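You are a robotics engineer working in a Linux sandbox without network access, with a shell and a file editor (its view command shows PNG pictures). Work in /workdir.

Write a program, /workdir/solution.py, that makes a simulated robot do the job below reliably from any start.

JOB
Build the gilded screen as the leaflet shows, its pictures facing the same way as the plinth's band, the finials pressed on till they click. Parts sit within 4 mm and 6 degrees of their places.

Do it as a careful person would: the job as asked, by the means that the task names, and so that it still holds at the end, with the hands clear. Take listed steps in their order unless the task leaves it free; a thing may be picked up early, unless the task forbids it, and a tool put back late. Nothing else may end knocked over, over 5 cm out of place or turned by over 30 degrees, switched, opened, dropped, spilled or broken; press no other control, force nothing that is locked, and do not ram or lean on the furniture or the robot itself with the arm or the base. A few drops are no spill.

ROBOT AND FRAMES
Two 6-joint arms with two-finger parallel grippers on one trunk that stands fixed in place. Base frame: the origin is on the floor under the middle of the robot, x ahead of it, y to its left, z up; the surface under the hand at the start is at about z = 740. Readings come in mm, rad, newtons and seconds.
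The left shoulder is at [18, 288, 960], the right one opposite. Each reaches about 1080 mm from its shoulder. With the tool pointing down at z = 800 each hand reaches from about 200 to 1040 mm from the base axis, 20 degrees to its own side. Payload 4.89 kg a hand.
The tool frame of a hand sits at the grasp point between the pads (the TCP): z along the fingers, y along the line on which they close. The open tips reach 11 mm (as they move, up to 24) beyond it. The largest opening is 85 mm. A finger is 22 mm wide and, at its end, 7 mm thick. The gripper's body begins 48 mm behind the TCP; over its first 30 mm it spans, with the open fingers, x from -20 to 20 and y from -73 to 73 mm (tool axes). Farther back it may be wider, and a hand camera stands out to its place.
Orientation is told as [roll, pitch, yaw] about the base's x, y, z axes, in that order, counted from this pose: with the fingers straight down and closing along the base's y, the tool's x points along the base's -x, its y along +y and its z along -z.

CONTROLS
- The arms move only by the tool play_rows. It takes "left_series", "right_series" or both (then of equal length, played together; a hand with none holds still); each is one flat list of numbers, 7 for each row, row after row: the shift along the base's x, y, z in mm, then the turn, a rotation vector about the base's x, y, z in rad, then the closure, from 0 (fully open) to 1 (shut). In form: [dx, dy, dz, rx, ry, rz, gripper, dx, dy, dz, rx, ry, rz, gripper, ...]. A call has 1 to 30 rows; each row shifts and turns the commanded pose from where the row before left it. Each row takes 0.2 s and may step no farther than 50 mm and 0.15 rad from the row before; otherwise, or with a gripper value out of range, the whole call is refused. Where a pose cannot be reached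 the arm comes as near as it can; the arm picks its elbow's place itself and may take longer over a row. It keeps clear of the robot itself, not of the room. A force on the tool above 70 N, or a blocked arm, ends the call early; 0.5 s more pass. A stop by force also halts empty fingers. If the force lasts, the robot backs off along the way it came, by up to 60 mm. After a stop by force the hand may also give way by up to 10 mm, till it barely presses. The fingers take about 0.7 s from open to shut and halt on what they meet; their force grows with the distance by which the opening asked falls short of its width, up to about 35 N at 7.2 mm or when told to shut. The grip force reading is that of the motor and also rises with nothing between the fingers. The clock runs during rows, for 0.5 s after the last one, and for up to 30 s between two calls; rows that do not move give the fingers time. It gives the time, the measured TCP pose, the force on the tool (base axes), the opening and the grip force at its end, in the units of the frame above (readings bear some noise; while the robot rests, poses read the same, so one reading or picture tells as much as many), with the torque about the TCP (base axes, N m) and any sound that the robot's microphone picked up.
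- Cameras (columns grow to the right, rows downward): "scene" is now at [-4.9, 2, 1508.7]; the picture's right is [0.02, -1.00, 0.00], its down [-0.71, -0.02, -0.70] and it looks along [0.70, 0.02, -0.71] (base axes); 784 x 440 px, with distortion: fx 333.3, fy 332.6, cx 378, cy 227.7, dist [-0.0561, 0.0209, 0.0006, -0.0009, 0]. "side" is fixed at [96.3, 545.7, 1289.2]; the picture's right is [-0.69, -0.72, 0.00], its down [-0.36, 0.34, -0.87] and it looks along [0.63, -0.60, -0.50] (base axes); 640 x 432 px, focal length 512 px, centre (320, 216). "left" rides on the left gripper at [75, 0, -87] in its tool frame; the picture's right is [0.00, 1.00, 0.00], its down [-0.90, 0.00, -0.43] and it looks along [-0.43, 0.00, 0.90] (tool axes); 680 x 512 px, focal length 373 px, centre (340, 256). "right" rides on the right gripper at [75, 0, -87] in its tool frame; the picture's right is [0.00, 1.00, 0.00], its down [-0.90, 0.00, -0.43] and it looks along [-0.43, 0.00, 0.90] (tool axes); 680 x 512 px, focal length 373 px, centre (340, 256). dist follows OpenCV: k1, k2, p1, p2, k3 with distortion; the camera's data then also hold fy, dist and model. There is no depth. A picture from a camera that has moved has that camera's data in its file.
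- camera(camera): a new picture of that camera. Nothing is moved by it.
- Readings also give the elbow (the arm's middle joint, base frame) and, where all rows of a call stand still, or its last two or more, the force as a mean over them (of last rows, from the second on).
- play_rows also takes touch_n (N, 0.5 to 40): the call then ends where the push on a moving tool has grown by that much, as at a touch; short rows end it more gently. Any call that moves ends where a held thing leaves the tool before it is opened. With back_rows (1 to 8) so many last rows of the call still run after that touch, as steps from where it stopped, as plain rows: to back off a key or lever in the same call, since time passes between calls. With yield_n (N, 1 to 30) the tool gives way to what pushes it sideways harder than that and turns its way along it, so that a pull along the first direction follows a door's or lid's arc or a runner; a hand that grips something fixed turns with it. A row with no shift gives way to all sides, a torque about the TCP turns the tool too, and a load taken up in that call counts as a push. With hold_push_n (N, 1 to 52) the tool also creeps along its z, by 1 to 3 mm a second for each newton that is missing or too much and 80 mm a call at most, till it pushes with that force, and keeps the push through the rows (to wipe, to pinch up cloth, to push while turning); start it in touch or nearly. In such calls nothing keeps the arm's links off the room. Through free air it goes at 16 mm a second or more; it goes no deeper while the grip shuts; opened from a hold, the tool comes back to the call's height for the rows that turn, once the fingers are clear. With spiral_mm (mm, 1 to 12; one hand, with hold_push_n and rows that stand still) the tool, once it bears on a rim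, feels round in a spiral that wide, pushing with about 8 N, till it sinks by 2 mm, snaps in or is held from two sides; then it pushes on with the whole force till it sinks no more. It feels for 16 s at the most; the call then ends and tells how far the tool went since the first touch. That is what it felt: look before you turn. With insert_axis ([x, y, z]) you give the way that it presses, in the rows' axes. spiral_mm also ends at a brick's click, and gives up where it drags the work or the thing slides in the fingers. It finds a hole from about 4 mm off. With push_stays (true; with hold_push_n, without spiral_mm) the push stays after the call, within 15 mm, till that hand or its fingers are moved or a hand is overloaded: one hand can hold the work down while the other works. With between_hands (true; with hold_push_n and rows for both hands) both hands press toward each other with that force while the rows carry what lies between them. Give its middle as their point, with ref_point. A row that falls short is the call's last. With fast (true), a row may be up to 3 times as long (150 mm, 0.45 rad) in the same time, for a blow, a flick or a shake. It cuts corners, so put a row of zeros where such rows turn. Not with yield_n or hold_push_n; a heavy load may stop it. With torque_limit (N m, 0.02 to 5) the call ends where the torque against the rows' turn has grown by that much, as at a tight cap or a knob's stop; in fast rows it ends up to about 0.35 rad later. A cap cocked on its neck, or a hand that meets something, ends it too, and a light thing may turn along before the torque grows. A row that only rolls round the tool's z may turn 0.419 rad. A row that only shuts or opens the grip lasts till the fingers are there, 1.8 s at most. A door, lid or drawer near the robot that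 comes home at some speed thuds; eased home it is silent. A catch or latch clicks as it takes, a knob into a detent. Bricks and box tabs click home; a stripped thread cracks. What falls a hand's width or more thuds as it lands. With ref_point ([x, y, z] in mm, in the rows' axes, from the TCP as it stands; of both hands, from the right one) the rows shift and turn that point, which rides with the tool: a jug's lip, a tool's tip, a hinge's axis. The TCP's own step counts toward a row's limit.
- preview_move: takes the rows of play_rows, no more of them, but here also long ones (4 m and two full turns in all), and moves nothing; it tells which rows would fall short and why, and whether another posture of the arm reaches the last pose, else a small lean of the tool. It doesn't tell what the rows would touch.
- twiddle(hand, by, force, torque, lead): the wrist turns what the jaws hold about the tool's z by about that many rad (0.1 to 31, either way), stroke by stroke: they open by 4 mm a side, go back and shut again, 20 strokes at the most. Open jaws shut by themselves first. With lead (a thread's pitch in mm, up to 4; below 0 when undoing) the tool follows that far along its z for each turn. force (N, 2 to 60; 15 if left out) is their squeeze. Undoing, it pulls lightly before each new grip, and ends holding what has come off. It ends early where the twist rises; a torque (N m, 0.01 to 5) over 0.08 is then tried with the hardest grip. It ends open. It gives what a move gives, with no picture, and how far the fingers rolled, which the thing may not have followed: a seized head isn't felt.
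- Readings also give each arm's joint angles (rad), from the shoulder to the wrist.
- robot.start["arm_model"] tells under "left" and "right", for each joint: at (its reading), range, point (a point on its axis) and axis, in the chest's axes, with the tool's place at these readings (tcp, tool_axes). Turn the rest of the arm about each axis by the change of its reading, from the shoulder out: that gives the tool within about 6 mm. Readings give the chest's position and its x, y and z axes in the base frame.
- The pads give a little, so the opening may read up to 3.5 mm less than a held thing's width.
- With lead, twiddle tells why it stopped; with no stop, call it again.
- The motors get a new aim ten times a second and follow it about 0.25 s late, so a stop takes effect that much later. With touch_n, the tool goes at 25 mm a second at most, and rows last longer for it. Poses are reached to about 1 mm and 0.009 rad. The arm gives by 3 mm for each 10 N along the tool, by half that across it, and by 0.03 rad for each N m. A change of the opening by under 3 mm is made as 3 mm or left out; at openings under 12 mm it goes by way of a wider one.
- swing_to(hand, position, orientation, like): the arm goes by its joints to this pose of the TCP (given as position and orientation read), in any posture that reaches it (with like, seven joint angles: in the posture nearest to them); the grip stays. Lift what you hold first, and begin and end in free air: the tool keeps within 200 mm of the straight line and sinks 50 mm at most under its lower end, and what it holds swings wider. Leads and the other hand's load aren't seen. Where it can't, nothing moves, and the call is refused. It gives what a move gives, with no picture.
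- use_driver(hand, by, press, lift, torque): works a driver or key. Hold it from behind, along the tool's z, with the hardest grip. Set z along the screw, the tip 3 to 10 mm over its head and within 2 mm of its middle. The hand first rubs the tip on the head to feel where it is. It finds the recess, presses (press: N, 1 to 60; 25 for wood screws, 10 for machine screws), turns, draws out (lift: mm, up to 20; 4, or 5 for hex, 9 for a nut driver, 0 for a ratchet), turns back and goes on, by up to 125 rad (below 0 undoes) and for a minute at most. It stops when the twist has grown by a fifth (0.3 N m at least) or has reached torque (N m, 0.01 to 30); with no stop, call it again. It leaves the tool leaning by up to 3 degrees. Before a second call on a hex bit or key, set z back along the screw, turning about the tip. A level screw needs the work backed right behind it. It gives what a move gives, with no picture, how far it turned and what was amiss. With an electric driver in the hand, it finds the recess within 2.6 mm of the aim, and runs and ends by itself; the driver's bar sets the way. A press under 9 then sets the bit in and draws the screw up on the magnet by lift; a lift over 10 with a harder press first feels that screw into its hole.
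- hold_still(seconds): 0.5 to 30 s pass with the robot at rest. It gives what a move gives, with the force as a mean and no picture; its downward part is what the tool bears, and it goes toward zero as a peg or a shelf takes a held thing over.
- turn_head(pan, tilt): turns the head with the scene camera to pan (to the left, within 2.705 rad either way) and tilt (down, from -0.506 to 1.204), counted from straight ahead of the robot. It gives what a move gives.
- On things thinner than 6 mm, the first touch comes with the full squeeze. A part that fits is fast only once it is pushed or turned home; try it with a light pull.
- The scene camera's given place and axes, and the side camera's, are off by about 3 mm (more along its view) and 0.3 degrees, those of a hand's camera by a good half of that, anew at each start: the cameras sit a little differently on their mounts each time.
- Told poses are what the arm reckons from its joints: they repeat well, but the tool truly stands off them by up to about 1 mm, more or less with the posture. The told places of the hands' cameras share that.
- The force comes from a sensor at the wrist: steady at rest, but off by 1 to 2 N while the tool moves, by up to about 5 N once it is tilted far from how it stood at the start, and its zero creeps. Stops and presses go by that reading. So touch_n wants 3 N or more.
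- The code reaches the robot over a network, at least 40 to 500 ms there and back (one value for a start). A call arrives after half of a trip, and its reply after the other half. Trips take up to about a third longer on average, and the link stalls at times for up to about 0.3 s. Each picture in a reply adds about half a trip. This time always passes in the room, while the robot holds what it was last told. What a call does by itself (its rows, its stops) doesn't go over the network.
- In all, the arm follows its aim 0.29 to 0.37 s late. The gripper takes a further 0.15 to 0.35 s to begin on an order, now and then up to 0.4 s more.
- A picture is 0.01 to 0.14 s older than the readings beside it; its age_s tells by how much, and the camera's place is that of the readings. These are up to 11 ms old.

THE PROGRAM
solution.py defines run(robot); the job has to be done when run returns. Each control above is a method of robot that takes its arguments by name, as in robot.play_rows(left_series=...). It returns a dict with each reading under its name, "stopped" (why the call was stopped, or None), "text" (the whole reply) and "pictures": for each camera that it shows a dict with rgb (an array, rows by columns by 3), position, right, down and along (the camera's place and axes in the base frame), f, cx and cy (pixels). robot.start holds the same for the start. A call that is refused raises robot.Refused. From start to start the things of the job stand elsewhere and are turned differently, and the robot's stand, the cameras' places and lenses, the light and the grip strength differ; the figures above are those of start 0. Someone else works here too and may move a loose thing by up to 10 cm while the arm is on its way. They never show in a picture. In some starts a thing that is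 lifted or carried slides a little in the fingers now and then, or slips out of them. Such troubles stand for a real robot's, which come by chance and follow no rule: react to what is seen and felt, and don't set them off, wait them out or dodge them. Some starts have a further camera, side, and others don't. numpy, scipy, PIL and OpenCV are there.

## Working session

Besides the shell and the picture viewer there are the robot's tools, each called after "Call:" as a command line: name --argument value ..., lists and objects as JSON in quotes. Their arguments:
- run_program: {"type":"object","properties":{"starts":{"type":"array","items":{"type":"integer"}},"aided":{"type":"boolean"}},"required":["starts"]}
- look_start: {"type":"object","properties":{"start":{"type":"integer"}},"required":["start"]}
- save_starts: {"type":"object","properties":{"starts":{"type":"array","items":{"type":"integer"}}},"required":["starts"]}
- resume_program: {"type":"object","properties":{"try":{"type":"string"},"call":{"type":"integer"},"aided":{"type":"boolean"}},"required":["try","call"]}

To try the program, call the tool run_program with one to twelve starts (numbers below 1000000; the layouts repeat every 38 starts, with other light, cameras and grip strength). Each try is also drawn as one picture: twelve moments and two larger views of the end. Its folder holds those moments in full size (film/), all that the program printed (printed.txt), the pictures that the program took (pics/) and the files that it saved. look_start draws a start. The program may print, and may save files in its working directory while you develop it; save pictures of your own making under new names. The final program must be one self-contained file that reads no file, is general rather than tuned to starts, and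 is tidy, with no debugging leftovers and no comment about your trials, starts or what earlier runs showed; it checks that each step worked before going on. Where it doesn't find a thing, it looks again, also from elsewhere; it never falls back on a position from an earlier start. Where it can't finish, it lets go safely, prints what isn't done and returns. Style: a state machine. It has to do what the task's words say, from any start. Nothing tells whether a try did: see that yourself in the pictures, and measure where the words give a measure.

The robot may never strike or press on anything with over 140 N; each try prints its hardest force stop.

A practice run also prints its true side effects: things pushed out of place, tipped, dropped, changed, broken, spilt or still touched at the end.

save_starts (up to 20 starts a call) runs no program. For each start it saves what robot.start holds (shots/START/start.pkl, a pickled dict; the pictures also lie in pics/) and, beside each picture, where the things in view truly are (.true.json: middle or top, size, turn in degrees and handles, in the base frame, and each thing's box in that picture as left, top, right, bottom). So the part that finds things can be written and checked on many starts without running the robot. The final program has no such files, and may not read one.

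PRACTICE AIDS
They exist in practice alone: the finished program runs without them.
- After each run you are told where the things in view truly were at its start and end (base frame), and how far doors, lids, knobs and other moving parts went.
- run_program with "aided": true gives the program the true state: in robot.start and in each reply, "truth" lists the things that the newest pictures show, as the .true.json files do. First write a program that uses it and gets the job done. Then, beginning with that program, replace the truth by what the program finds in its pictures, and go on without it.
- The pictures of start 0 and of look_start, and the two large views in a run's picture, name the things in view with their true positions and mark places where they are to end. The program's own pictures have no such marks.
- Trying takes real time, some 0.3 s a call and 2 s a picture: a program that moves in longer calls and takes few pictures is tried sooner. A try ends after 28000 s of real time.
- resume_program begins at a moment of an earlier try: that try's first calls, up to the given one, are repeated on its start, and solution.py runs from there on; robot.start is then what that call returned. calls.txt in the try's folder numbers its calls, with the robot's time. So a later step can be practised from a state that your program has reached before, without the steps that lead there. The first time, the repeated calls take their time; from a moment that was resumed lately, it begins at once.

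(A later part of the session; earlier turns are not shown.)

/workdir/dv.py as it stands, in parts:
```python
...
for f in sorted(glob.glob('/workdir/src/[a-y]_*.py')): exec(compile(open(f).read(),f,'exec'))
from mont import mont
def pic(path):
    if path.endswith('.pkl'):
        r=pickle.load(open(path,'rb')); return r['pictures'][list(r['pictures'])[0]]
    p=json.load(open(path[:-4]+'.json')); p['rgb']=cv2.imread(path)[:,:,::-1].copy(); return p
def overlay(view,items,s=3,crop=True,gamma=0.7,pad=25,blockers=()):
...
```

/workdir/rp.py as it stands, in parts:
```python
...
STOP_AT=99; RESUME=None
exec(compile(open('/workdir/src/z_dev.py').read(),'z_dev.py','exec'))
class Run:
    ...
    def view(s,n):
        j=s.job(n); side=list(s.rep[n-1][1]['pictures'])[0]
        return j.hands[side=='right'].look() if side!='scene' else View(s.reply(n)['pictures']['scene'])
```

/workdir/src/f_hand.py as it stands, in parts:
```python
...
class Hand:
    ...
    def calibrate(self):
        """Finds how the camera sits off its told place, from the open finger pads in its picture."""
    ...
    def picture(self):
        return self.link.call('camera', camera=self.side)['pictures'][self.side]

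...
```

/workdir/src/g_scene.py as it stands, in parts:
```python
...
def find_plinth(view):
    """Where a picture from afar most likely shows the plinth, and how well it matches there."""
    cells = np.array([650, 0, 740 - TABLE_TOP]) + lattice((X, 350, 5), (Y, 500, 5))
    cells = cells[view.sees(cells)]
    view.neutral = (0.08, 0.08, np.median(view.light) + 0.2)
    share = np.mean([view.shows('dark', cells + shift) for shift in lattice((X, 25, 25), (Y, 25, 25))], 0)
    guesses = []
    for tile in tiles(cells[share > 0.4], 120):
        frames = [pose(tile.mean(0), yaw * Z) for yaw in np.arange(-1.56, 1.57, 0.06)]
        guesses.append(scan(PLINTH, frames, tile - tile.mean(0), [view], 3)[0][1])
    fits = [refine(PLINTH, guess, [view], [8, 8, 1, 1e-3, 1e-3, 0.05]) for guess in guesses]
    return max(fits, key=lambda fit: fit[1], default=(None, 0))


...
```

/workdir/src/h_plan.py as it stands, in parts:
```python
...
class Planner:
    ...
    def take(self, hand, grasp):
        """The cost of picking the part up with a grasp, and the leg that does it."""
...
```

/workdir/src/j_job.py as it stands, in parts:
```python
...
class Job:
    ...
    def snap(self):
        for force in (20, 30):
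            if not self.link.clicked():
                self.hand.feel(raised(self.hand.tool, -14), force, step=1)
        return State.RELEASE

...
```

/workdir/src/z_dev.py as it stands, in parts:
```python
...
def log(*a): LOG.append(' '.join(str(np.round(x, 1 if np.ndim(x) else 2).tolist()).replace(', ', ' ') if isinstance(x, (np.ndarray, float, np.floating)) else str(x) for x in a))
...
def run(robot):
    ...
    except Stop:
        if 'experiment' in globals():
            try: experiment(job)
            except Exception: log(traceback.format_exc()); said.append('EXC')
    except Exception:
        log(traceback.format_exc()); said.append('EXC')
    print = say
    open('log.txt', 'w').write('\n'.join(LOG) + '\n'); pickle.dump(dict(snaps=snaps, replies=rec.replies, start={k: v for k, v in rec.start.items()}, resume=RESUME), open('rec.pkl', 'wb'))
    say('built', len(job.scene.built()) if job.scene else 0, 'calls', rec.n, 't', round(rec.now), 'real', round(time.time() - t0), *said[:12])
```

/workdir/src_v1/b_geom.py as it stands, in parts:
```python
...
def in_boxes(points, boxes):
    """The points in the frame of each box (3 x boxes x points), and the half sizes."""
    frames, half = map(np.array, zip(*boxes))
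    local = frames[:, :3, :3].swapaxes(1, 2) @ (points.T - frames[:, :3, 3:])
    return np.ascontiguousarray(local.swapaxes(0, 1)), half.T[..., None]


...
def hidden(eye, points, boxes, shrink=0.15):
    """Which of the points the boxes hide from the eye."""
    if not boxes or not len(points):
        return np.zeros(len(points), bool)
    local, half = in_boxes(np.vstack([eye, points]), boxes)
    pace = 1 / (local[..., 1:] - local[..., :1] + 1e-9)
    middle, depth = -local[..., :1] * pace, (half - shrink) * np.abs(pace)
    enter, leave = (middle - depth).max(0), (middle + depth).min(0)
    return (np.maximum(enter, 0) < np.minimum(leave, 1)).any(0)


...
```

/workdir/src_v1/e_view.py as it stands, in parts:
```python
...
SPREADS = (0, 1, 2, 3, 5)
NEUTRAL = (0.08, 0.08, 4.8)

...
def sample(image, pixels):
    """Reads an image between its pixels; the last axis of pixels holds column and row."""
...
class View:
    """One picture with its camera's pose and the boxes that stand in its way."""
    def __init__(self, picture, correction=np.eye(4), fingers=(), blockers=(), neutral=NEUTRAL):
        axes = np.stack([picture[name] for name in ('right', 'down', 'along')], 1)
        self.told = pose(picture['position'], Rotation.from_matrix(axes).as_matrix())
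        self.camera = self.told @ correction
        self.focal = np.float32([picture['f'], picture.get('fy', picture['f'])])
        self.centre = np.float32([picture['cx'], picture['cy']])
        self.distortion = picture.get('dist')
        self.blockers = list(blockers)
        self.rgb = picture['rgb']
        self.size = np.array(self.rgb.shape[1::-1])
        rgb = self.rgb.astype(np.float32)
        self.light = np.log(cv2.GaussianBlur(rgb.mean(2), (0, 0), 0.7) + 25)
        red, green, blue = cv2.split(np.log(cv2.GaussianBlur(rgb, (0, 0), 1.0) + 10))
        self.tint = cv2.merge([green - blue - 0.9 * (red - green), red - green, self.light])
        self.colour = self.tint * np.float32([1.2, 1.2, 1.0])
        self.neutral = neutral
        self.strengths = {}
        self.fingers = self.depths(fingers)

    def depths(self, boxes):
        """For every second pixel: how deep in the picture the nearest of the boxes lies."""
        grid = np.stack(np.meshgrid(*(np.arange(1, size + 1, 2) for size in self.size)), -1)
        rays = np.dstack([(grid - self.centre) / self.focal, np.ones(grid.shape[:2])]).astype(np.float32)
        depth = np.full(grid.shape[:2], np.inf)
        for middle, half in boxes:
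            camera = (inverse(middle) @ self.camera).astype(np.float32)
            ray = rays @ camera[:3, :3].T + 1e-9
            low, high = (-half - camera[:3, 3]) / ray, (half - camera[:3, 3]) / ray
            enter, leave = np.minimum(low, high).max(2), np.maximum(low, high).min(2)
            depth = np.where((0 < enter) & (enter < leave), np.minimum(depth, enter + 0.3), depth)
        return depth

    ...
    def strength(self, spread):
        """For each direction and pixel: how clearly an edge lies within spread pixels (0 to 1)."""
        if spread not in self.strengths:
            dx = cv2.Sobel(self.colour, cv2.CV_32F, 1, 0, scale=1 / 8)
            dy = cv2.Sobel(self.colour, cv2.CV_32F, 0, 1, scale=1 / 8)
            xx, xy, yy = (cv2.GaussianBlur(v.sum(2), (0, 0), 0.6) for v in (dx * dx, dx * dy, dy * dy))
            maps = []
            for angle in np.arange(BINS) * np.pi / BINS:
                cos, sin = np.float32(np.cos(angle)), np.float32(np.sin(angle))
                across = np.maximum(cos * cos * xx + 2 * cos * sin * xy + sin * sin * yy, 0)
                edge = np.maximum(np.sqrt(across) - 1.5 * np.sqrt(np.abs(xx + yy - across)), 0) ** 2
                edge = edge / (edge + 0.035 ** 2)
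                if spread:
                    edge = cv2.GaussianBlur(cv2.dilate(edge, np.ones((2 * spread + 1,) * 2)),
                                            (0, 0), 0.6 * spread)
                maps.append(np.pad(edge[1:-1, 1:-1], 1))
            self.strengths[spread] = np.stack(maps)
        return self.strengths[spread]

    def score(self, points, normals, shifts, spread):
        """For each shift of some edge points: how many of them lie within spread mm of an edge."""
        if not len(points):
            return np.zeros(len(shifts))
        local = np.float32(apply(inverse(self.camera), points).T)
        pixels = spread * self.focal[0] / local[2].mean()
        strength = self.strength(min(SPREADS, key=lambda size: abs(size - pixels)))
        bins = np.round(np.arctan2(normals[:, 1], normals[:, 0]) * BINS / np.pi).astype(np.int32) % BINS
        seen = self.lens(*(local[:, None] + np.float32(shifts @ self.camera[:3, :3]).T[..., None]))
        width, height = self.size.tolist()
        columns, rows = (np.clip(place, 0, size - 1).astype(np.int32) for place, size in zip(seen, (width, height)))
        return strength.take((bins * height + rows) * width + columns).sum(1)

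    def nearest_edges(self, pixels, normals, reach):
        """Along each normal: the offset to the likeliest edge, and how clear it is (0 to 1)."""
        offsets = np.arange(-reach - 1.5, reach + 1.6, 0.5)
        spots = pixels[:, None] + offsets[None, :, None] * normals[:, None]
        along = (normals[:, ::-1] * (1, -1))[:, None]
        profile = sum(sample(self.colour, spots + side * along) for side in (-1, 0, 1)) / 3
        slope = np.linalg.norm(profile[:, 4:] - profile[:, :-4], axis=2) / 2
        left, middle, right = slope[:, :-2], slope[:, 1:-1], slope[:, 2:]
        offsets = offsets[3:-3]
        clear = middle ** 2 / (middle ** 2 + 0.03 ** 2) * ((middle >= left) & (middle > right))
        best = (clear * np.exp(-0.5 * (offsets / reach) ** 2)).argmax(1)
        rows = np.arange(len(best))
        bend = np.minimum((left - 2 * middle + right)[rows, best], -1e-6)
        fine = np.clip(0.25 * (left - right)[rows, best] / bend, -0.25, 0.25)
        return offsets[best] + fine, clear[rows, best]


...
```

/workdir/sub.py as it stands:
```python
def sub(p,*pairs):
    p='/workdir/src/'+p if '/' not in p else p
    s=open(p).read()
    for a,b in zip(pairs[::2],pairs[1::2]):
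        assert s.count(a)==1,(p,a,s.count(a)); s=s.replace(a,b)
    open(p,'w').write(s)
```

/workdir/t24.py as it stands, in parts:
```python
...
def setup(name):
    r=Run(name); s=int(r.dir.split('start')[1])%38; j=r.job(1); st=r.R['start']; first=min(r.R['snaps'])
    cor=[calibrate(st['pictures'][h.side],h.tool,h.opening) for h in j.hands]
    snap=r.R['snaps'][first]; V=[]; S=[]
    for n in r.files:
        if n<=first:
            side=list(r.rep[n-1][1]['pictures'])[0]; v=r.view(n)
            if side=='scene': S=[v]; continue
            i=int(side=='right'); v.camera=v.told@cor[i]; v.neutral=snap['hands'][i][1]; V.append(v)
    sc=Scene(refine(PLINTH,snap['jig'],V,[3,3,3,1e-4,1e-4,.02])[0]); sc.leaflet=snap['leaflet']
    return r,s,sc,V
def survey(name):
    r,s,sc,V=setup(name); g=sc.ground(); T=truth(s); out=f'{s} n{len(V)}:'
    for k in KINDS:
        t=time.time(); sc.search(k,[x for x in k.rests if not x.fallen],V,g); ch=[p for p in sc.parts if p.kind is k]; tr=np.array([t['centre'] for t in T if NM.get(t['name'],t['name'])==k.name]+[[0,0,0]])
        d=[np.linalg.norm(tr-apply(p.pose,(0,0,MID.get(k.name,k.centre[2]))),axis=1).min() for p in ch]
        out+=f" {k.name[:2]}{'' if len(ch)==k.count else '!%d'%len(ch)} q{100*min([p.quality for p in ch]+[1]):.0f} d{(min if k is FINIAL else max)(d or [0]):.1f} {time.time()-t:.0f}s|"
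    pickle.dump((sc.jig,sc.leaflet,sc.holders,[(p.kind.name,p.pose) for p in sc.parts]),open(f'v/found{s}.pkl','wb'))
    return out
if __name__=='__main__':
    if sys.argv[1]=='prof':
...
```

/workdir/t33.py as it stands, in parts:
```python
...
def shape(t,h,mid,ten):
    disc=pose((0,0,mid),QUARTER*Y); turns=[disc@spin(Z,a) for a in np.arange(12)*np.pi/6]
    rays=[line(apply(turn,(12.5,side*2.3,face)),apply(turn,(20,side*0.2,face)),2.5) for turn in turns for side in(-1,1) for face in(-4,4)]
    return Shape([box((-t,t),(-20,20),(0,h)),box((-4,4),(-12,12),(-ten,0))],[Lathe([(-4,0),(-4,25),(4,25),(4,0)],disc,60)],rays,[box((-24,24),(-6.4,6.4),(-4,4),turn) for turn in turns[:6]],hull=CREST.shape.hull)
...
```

Call:
run_program --starts '[1,2,3,4,5,6,7,8,9,10,13,25]'

```text
start 1: the simulator could not run this start; take another

start 2: the simulator could not run this start; take another

start 3: the program ran to its end; ended at 2177 s after 876 calls; force stops 0; side effects: none; picture: runs/015_start3/film.png
truly, at the start (base frame, mm): grooved post middle [794.0, 265.0, 848.0], turned -90.0 degrees; grooved post middle [794.0, 210.0, 848.0], turned -90.0 degrees; grooved post middle [794.0, 155.0, 848.0], turned -90.0 degrees; grooved post middle [794.0, 100.0, 848.0], turned -90.0 degrees; short green panel middle [754.0, -440.0, 776.0], turned -90.0 degrees; gilded rail middle [621.0, 173.0, 760.0], turned 88.0 degrees; short green panel middle [699.0, -340.0, 776.0], turned -90.0 degrees; gilded rail middle [853.0, 157.0, 757.0], turned 47.0 degrees; short green panel middle [699.0, -440.0, 776.0], turned -90.0 degrees; gilded rail middle [890.0, 242.0, 748.0], turned -99.0 degrees; lily panel middle [809.0, -440.0, 792.0], turned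 -90.0 degrees; olive panel middle [754.0, -340.0, 792.0], turned -90.0 degrees; star panel middle [809.0, -340.0, 792.0], turned -90.0 degrees; top beam middle [587.0, -95.0, 761.0], turned -90.0 degrees; sun crest middle [639.0, -440.0, 789.0], turned -90.0 degrees; acorn finial middle [578.0, 177.0, 762.0], turned -34.0 degrees
truly, at the end (base frame, mm): grooved post middle [714.0, -218.0, 852.0], turned -91.0 degrees; grooved post middle [714.0, -54.0, 852.0], turned 90.0 degrees; grooved post middle [715.0, -136.0, 852.0], turned 90.0 degrees; grooved post middle [714.0, 28.0, 852.0], turned -90.0 degrees; short green panel middle [714.0, -96.0, 802.0], turned -90.0 degrees; gilded rail middle [714.0, -96.0, 830.0], turned -89.0 degrees; short green panel middle [714.0, -13.0, 802.0], turned -90.0 degrees; gilded rail middle [714.0, -12.0, 830.0], turned -90.0 degrees; short green panel middle [714.0, -176.0, 802.0], turned -90.0 degrees; gilded rail middle [715.0, -176.0, 830.0], turned 90.0 degrees; lily panel middle [715.0, -12.0, 874.0], turned -90.0 degrees; olive panel middle [715.0, -95.0, 874.0], turned -90.0 degrees; star panel middle [715.0, -177.0, 874.0], turned -90.0 degrees; top beam middle [583.0, 37.0, 761.0], turned -135.0 degrees; sun crest middle [639.0, -440.0, 789.0], turned -90.0 degrees; acorn finial middle [578.0, 177.0, 762.0], turned -34.0 degrees
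built 13 calls 876 t 2177 real 3927 CAR:rail CAR:rail CAR:rail CAR:rail CAR:rail APP:rail APP:rail INS:beam INS:beam INS:beam INS:beam INS:beam

start 4: the program ran to its end; ended at 1558 s after 653 calls; force stops 0; side effects: none; picture: runs/015_start4/film.png
truly, at the start (base frame, mm): grooved post middle [794.0, 365.0, 848.0], turned -90.0 degrees; grooved post middle [794.0, 310.0, 848.0], turned -90.0 degrees; grooved post middle [794.0, 255.0, 848.0], turned -90.0 degrees; grooved post middle [794.0, 200.0, 848.0], turned -90.0 degrees; short green panel middle [754.0, -340.0, 776.0], turned -90.0 degrees; gilded rail middle [696.0, 382.0, 760.0], turned -54.0 degrees; short green panel middle [699.0, -240.0, 776.0], turned -90.0 degrees; gilded rail middle [650.0, 308.0, 760.0], turned -149.0 degrees; short green panel middle [699.0, -340.0, 776.0], turned -90.0 degrees; gilded rail middle [871.0, 305.0, 748.0], turned 129.0 degrees; lily panel middle [809.0, -340.0, 792.0], turned -90.0 degrees; olive panel middle [754.0, -240.0, 792.0], turned -90.0 degrees; star panel middle [809.0, -240.0, 792.0], turned -90.0 degrees; top beam middle [530.0, -43.0, 757.0], turned -97.0 degrees; sun crest middle [639.0, -340.0, 789.0], turned -90.0 degrees; acorn finial middle [580.0, 178.0, 763.0], turned 137.0 degrees
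truly, at the end (base frame, mm): grooved post middle [714.0, 128.0, 852.0], turned -90.0 degrees; grooved post middle [714.0, 46.0, 852.0], turned -90.0 degrees; grooved post middle [714.0, -36.0, 852.0], turned -90.0 degrees; grooved post middle [715.0, -118.0, 852.0], turned -90.0 degrees; short green panel middle [714.0, 5.0, 802.0], turned -91.0 degrees; gilded rail middle [714.0, -78.0, 830.0], turned -90.0 degrees; short green panel middle [714.0, -77.0, 802.0], turned -90.0 degrees; gilded rail middle [714.0, 5.0, 830.0], turned 90.0 degrees; short green panel middle [714.0, 88.0, 802.0], turned -89.0 degrees; gilded rail middle [714.0, 87.0, 830.0], turned 90.0 degrees; lily panel middle [715.0, 88.0, 874.0], turned -90.0 degrees; olive panel middle [715.0, 5.0, 874.0], turned -90.0 degrees; star panel middle [714.0, -76.0, 874.0], turned -90.0 degrees; top beam middle [714.0, 6.0, 921.0], turned 90.0 degrees; sun crest middle [714.0, 5.0, 951.0], turned -90.0 degrees; acorn finial middle [714.0, 46.0, 948.0], turned 154.0 degrees
built 19 calls 653 t 1558 real 3107 GRA:rail

start 5: the simulator could not run this start; take another

start 6: the simulator could not run this start; take another

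start 7: the simulator could not run this start; take another

start 8: the program did not end by itself; ended at 56 s after 39 calls; force stops 0; side effects: none; picture: runs/015_start8/film.png
truly, at the start (base frame, mm): grooved post middle [694.0, 465.0, 848.0], turned -90.0 degrees; grooved post middle [694.0, 410.0, 848.0], turned -90.0 degrees; grooved post middle [694.0, 355.0, 848.0], turned -90.0 degrees; grooved post middle [694.0, 300.0, 848.0], turned -90.0 degrees; short green panel middle [654.0, -240.0, 776.0], turned -90.0 degrees; gilded rail middle [578.0, 340.0, 760.0], turned -72.0 degrees; short green panel middle [599.0, -140.0, 776.0], turned -90.0 degrees; gilded rail middle [740.0, 502.0, 760.0], turned 3.0 degrees; short green panel middle [599.0, -240.0, 776.0], turned -90.0 degrees; gilded rail middle [790.0, 400.0, 748.0], turned -19.0 degrees; lily panel middle [709.0, -240.0, 792.0], turned -90.0 degrees; olive panel middle [654.0, -140.0, 792.0], turned -90.0 degrees; star panel middle [709.0, -140.0, 792.0], turned -90.0 degrees; top beam middle [512.0, 3.0, 761.0], turned -99.0 degrees; sun crest middle [539.0, -240.0, 789.0], turned -90.0 degrees; acorn finial middle [454.0, 539.0, 750.0], turned 52.0 degrees
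truly, at the end (base frame, mm): grooved post middle [694.0, 465.0, 848.0], turned -90.0 degrees; grooved post middle [694.0, 410.0, 848.0], turned -90.0 degrees; grooved post middle [694.0, 355.0, 848.0], turned -90.0 degrees; grooved post middle [694.0, 300.0, 848.0], turned -90.0 degrees; short green panel middle [654.0, -240.0, 776.0], turned -90.0 degrees; gilded rail middle [578.0, 340.0, 760.0], turned -72.0 degrees; short green panel middle [599.0, -140.0, 776.0], turned -90.0 degrees; gilded rail middle [740.0, 502.0, 760.0], turned 3.0 degrees; short green panel middle [599.0, -240.0, 776.0], turned -90.0 degrees; gilded rail middle [790.0, 400.0, 748.0], turned -19.0 degrees; lily panel middle [709.0, -240.0, 792.0], turned -90.0 degrees; olive panel middle [654.0, -140.0, 792.0], turned -90.0 degrees; star panel middle [709.0, -140.0, 792.0], turned -90.0 degrees; top beam middle [512.0, 3.0, 761.0], turned -99.0 degrees; sun crest middle [539.0, -240.0, 789.0], turned -90.0 degrees; acorn finial middle [454.0, 539.0, 750.0], turned 52.0 degrees

start 9: the simulator could not run this start; take another

start 10: the simulator could not run this start; take another

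start 13: the simulator could not run this start; take another

start 25: the program ran to its end; ended at 1532 s after 730 calls; force stops 0; side effects: none; picture: runs/015_start25/film.png
truly, at the start (base frame, mm): grooved post middle [744.0, 365.0, 848.0], turned -90.0 degrees; grooved post middle [744.0, 310.0, 848.0], turned -90.0 degrees; grooved post middle [744.0, 255.0, 848.0], turned -90.0 degrees; grooved post middle [744.0, 200.0, 848.0], turned -90.0 degrees; short green panel middle [704.0, -340.0, 776.0], turned -90.0 degrees; gilded rail middle [750.0, 433.0, 749.0], turned 168.0 degrees; short green panel middle [649.0, -240.0, 776.0], turned -90.0 degrees; gilded rail middle [582.0, 229.0, 760.0], turned 77.0 degrees; short green panel middle [649.0, -340.0, 776.0], turned -90.0 degrees; gilded rail middle [793.0, 271.0, 760.0], turned -81.0 degrees; lily panel middle [759.0, -340.0, 792.0], turned -90.0 degrees; olive panel middle [704.0, -240.0, 792.0], turned -90.0 degrees; star panel middle [759.0, -240.0, 792.0], turned -90.0 degrees; top beam middle [537.0, 5.0, 761.0], turned -90.0 degrees; sun crest middle [589.0, -340.0, 789.0], turned -90.0 degrees; acorn finial middle [498.0, 366.0, 763.0], turned -21.0 degrees
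truly, at the end (base frame, mm): grooved post middle [663.0, 128.0, 852.0], turned 90.0 degrees; grooved post middle [663.0, -34.0, 852.0], turned -90.0 degrees; grooved post middle [663.0, 47.0, 852.0], turned -90.0 degrees; grooved post middle [665.0, -121.0, 853.0], turned -90.0 degrees; short green panel middle [663.0, -76.0, 802.0], turned -90.0 degrees; gilded rail middle [663.0, 88.0, 830.0], turned 90.0 degrees; short green panel middle [663.0, 6.0, 802.0], turned -90.0 degrees; gilded rail middle [665.0, -75.0, 830.0], turned 92.0 degrees; short green panel middle [663.0, 87.0, 802.0], turned -89.0 degrees; gilded rail middle [663.0, 6.0, 830.0], turned -90.0 degrees; lily panel middle [664.0, 88.0, 874.0], turned -90.0 degrees; olive panel middle [663.0, 7.0, 874.0], turned -90.0 degrees; star panel middle [604.0, -94.0, 781.0], turned -34.0 degrees; top beam middle [513.0, -51.0, 761.0], turned -60.0 degrees; sun crest middle [589.0, -340.0, 789.0], turned -90.0 degrees; acorn finial middle [500.0, 371.0, 762.0], turned 57.0 degrees
built 13 calls 730 t 1532 real 3111 ALI:beam INS:beam ALI:beam ALI:beam ALI:beam SEA: SUR: APP:beam APP:beam APP:beam
```

```bash
cd /workdir; free -g | head -2; cat /sys/fs/cgroup/memory.max /sys/fs/cgroup/memory.peak /sys/fs/cgroup/memory.events 2>/dev/null; ls runs | grep 015; ls runs/015_start8; cat runs/015_start8/printed.txt | tail -5; tail -3 runs/015_start8/calls.txt | cut -c1-200; df -h /workdir | tail -1; du -sh runs/015_start4
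```

```text
               total        used        free      shared  buff/cache   available
Mem:               3           0           3           0           0           3
015_start1
015_start10
015_start13
015_start2
015_start25
015_start3
015_start4
015_start5
015_start6
015_start7
015_start8
015_start9
calls.txt
film
film.png
pics
printed.txt
solution.py
37 50.6 s camera
38 54.2 s play_rows
39 55.4 s camera
/dev/vda        252G  2.7G   79G   4% /
101M	runs/015_start4
```

```bash
cd /workdir && dmesg 2>/dev/null | grep -iE "oom|killed" | tail -4 | cut -c1-170; python - <<'E'
from sub import sub
sub('/workdir/t24.py',"    cor=[calibrate(st['pictures'][h.side],h.tool,h.opening) for h in j.hands]\n","",
"v.camera=v.told@cor[i];","v.camera=v.told@snap['hands'][i][0];",
"        if n<=first:","        if 2<n<=first:",
"    return out\nif","    import resource\n    return out+f' {resource.getrusage(0).ru_maxrss//1024}MB'\nif")
E
OMP_NUM_THREADS=1 python t24.py 015_start4
```

```text
4 n16: po q54 d0.9 5s| gr q72 d2.4 2s| li q56 d2.6 1s| st q65 d2.0 1s| ol q68 d2.1 2s| cr q71 d1.5 2s| be q78 d0.6 5s| ra q64 d1.2 8s| fi q59 d5.2 5s| 1302MB
```

```bash
cd /workdir && python - <<'E'
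from sub import sub
sub('e_view.py','''        self.rgb = picture['rgb']
        self.size = np.array(self.rgb.shape[1::-1])
        rgb = self.rgb.astype(np.float32)
        self.light = np.log(cv2.GaussianBlur(rgb.mean(2), (0, 0), 0.7) + 25)
''','''        rgb = picture['rgb'].astype(np.float32)
        self.size = np.array(rgb.shape[1::-1])
        light = np.log(cv2.GaussianBlur(rgb.mean(2), (0, 0), 0.7) + 25)
''','''red - green, self.light])
        self.colour = self.tint * np.float32([1.2, 1.2, 1.0])
''','''red - green, light])
''','np.full(grid.shape[:2], np.inf)','np.full(grid.shape[:2], np.inf, np.float32)',
'np.minimum(depth, enter + 0.3), depth)','np.minimum(depth, np.float32(enter + 0.3)), depth)',
'''        """For each direction and pixel: how clearly an edge lies within spread pixels (0 to 1)."""
        if spread not in self.strengths:
            dx = cv2.Sobel(self.colour, cv2.CV_32F, 1, 0, scale=1 / 8)
            dy = cv2.Sobel(self.colour, cv2.CV_32F, 0, 1, scale=1 / 8)
''','''        """For each direction and pixel: how clearly an edge lies within spread pixels (0 to 255).

        A map for a wide spread has half as many rows and columns.
        """
        if spread not in self.strengths:
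            dx = cv2.Sobel(self.tint * CONTRAST, cv2.CV_32F, 1, 0, scale=1 / 8)
            dy = cv2.Sobel(self.tint * CONTRAST, cv2.CV_32F, 0, 1, scale=1 / 8)
''','''                maps.append(np.pad(edge[1:-1, 1:-1], 1))
''','''                if spread > 1:
                    edge = cv2.resize(edge, None, fx=0.5, fy=0.5, interpolation=cv2.INTER_AREA)
                maps.append(np.pad(np.uint8(255 * edge[1:-1, 1:-1]), 1))
''','''        width, height = self.size.tolist()
        columns, rows = (np.clip(place, 0, size - 1).astype(np.int32) for place, size in zip(seen, (width, height)))
        return strength.take((bins * height + rows) * width + columns).sum(1)
''','''        _, height, width = strength.shape
        columns, rows = (np.clip(place * np.float32(width / self.size[0]), 0, size - 1).astype(np.int32)
                         for place, size in zip(seen, (width, height)))
        return strength.take((bins * height + rows) * width + columns).sum(1, np.int32) / 255
''','sum(sample(self.colour, spots + side * along) for side in (-1, 0, 1)) / 3','sum(sample(self.tint, spots + side * along) for side in (-1, 0, 1)) * CONTRAST / 3',
'NEUTRAL = (0.08','CONTRAST = np.float32([1.2, 1.2, 1.0])\nNEUTRAL = (0.08')
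sub('g_scene.py','np.median(view.light)','np.median(view.tint[..., 2])')
sub('b_geom.py','''    local, half = in_boxes(np.vstack([eye, points]), boxes)
''','''    if len(points) > 2000:
        return np.concatenate([hidden(eye, half, boxes, shrink) for half in np.array_split(points, 2)])
    local, half = in_boxes(np.vstack([eye, points]), boxes)
''')
sub('z_dev.py',"'real', round(time.time() - t0), *said","'real', round(time.time() - t0), 'cpu', round(time.process_time()), 'MB', __import__('resource').getrusage(0).ru_maxrss // 1024, *said")
s=open('dv.py').read()
s=s.replace("from mont import mont\n","from mont import mont\n_vi=View.__init__\ndef _v(s,p,*a,**k): _vi(s,p,*a,**k); s.rgb=p['rgb']\nView.__init__=_v\n")
open('dv.py','w').write(s)
E
OMP_NUM_THREADS=1 python t24.py 015_start4; ./lg.sh 015_start25 "plan|measure|TROU|PRINT|search|SURVEY|SEARCH|PRESS|HAND|SET" 150 | sed 's/ jig .*//' | sed -n '10,200p' | grep -A400 "plan lily" | head -50
```

```text
4 n16: po q54 d0.9 5s| gr q72 d2.4 2s| li q56 d2.6 1s| st q65 d2.0 1s| ol q68 d2.1 2s| cr q71 d1.5 2s| be q78 d0.6 4s| ra q64 d1.2 7s| fi q59 d5.2 4s| 305MB
  plan lily panel 82.0 cost 1.22 sink 0 from [95.8 -345.1 10.9] [('right', 8, 30, [0.0, -1.1, 77.0], [0.0, 0.26, -0.97])]
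  measure 2 q 0.64 off [0.5 -1.0 85.9 0.0 -0.1 -0.3] moved [-0.0 0.2 0.2 0.3 0.1 -0.1] anchor [-0.2 -0.0]
  measure 2 q 0.58 off [0.0 0.1 77.9 -0.1 0.2 -0.4] moved [0.3 0.1 0.1 -0.2 0.0 -0.1] anchor [-0.3 -0.0]
  measure 2 q 0.56 off [-0.9 -0.2 0.4 0.0 0.5 0.1] moved [-0.8 0.1 0.0 0.0 0.5 0.1] anchor [-0.1 0.1]
  plan olive panel 0.0 cost 1.3 sink 0 from [38.8 -245.3 10.8] [('right', 8, 30, [0.0, -0.7, 77.1], [0.0, 0.17, -0.98])]
  measure 2 q 0.59 off [-0.4 -0.5 86.5 -0.5 0.3 0.5] moved [-0.2 0.4 0.5 -0.4 0.1 0.2] anchor [0.4 0.2]
  measure 2 q 0.56 off [0.2 0.5 78.4 0.3 -0.9 -0.1] moved [0.2 -0.0 0.4 0.2 -0.1 -0.0] anchor [0.1 0.3]
  measure 2 q 0.74 off [1.5 -0.5 0.1 -0.0 -1.5 -0.1] moved [1.6 -0.0 -0.4 -0.0 -1.5 -0.1] anchor [0.4 0.2]
  plan star panel -82.0 cost 1.22 sink 0 from [94.3 -245.6 11.1] [('right', 8, 30, [0.0, -1.1, 77.0], [0.0, 0.26, -0.97])]
  measure 2 q 0.66 off [0.3 -1.2 87.1 -0.1 0.4 0.3] moved [-0.2 -0.9 1.3 -0.3 0.3 0.1] anchor [0.1 -0.3]
  measure 2 q 0.63 off [0.1 -0.5 78.5 0.4 -0.1 -0.2] moved [0.2 -0.2 0.5 -0.0 -0.2 0.0] anchor [0.1 -0.2]
  measure 2 q 0.54 off [-1.7 0.2 0.8 -0.0 1.6 -0.2] moved [-2.0 0.0 0.3 -0.0 1.6 -0.2] anchor [-0.0 0.0]
  plan beam 0.0 cost 1.94 sink 0 from [-127.4 0.0 -21.2] [('left', 28, 50, [0.0, 0.0, 26.1], [0.0, 0.0, -1.0])]
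  measure 2 q 0.87 off [-1.1 -1.3 40.5 4.9 0.8 -0.5] moved [0.3 0.3 -2.8 5.0 0.7 -0.5] anchor [-0.0 -0.1]
  plan beam 0.0 cost 1.13 sink 0 from [-128.2 1.5 -19.7] [('left', 28.0, None, [-0.7, 2.2, 28.8], [0.01, -0.09, -1.0])]
  measure 2 q 0.58 off [1.4 -5.5 43.6 -0.3 -0.2 -0.5] moved [0.1 -1.6 -4.2 -0.1 0.1 -0.4] anchor [0.1 -0.0]
  measure 2 q 0.58 off [-1.0 0.6 35.7 -0.1 0.7 0.7] moved [-0.1 1.5 5.2 -0.4 -0.0 0.6] anchor [0.2 0.0]
  measure 2 q 0.69 off [0.2 -2.7 32.9 1.0 0.7 0.1] moved [-0.1 -0.2 -0.9 0.4 -0.0 -0.1] anchor [0.3 0.1]
  measure 2 q 0.66 off [0.1 -1.9 34.7 0.3 0.7 0.1] moved [0.2 0.3 0.1 0.0 0.1 0.1] anchor [0.3 0.1]
  measure 2 q 0.53 off [1.4 -5.5 41.7 0.2 -0.9 0.0] moved [-0.3 0.5 0.0 -0.1 -0.2 0.1] anchor [0.0 0.0]
  measure 2 q 0.66 off [-1.1 1.3 31.9 0.4 0.4 0.4] moved [0.2 -0.2 0.7 -0.3 -0.2 0.3] anchor [0.6 0.1]
  TROUBLE the beam could not be lined up
  PRINT While trying to line the part up by sight: the beam could not be lined up.
  plan beam 0.0 cost 1.09 sink 0 from [-127.8 -12.5 -19.7] [('left', 28.0, None, [-0.5, 1.7, 27.9], [0.01, -0.08, -1.0])]
  measure 2 q 0.65 off [0.1 -4.3 43.7 -0.2 -0.8 -0.1] moved [0.4 0.1 0.5 0.0 -0.6 0.1] anchor [0.1 -0.0]
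  measure 2 q 0.49 off [-0.2 -1.4 34.1 0.6 -0.8 -0.1] moved [-0.5 -0.2 -0.1 0.3 -0.0 -0.0] anchor [0.1 -0.0]
  TROUBLE the beam did not go in
  PRINT While trying to lower the part by touch: the beam did not go in.
  plan beam 0.0 cost 1.04 sink 0 from [-128.0 -18.3 -19.7] [('left', 28.0, None, [-0.1, 1.9, 27.6], [-0.0, -0.08, -1.0])]
  measure 2 q 0.69 off [0.9 -5.0 44.2 -0.1 0.3 -0.1] moved [0.3 -0.2 -0.2 -0.4 0.1 -0.1] anchor [-0.3 -0.0]
  measure 2 q 0.74 off [-0.8 -2.3 33.3 -0.1 -0.0 -0.0] moved [-0.0 0.1 0.2 -0.0 0.2 0.1] anchor [0.1 -0.1]
  measure 2 q 0.67 off [-0.1 -3.0 34.7 1.1 -0.5 -0.0] moved [-0.0 0.3 0.1 0.3 -0.4 0.0] anchor [0.7 0.0]
  measure 2 q 0.63 off [-8.0 -3.7 37.0 0.7 -0.0 -0.3] moved [-0.1 -0.1 0.1 0.0 0.4 -0.0] anchor [0.5 -0.0]
  measure 2 q 0.58 off [9.5 -3.1 30.8 0.2 -0.2 0.0] moved [0.3 0.0 0.1 0.4 -0.8 -0.0] anchor [0.4 0.0]
  measure 2 q 0.62 off [-5.9 -8.9 38.1 0.4 0.5 -0.3] moved [-0.3 -0.0 -0.2 -0.1 0.8 -0.1] anchor [0.4 -0.0]
  TROUBLE the beam could not be lined up
  PRINT While trying to line the part up by sight: the beam could not be lined up.
  plan beam 0.0 cost 1.08 sink 0 from [-133.0 -43.2 -19.7] [('left', 28.0, None, [-0.4, 1.8, 27.4], [0.0, -0.09, -1.0])]
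  measure 2 q 0.63 off [6.3 -4.5 43.8 -0.3 -0.1 -0.0] moved [0.2 0.3 -0.2 -0.1 -0.1 0.1] anchor [-0.5 0.0]
  measure 2 q 0.59 off [-1.7 -0.7 33.2 -0.4 0.2 0.2] moved [0.1 -0.3 0.5 0.3 0.2 -0.0] anchor [0.3 0.1]
  measure 2 q 0.76 off [6.1 -10.7 32.8 0.3 -0.9 -0.0] moved [-0.2 -0.5 -0.4 -0.4 -0.5 -0.0] anchor [0.2 0.1]
  measure 2 q 0.64 off [-6.8 3.4 29.7 -0.5 -0.2 -0.1] moved [0.2 0.4 -0.0 0.2 -0.3 0.0] anchor [0.2 0.1]
  measure 2 q 0.83 off [0.7 -7.8 36.9 -0.4 0.4 0.0] moved [-0.1 -0.6 -0.7 -0.0 0.6 -0.2] anchor [0.3 0.1]
  measure 2 q 0.49 off [-3.6 -13.4 37.3 0.3 1.2 -0.4] moved [-0.3 -4.6 -8.9 -0.1 0.4 -0.2] anchor [0.2 0.0]
  plan beam 0.0 cost 1.11 sink 0 from [-131.1 -70.8 -19.7] [('left', 28.0, None, [-0.5, 7.1, 37.2], [0.01, -0.09, -1.0])]
  measure 2 q 0.67 off [3.5 -3.9 52.5 0.0 -0.3 -0.7] moved [0.4 4.6 4.4 -0.2 -0.4 -0.5] anchor [0.2 0.0]
  measure 2 q 0.63 off [-6.9 -8.3 37.1 -0.5 0.8 0.8] moved [0.1 0.5 5.1 0.1 0.5 0.9] anchor [0.1 -0.0]
  plan beam 0.0 cost 1.24 sink 0 from [-134.9 -87.0 -19.7] [('left', 28.0, None, [-1.1, 1.9, 27.7], [0.01, -0.08, -1.0])]
  measure 2 q 0.58 off [5.2 6.2 37.6 0.1 1.0 0.0] moved [-1.0 0.3 0.1 0.1 1.2 -0.1] anchor [-0.0 0.0]
  measure 2 q 0.56 off [0.9 -4.1 41.9 -0.5 -0.7 0.0] moved [0.0 -0.4 0.2 -0.0 -0.7 -0.1] anchor [-0.0 -0.1]
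```

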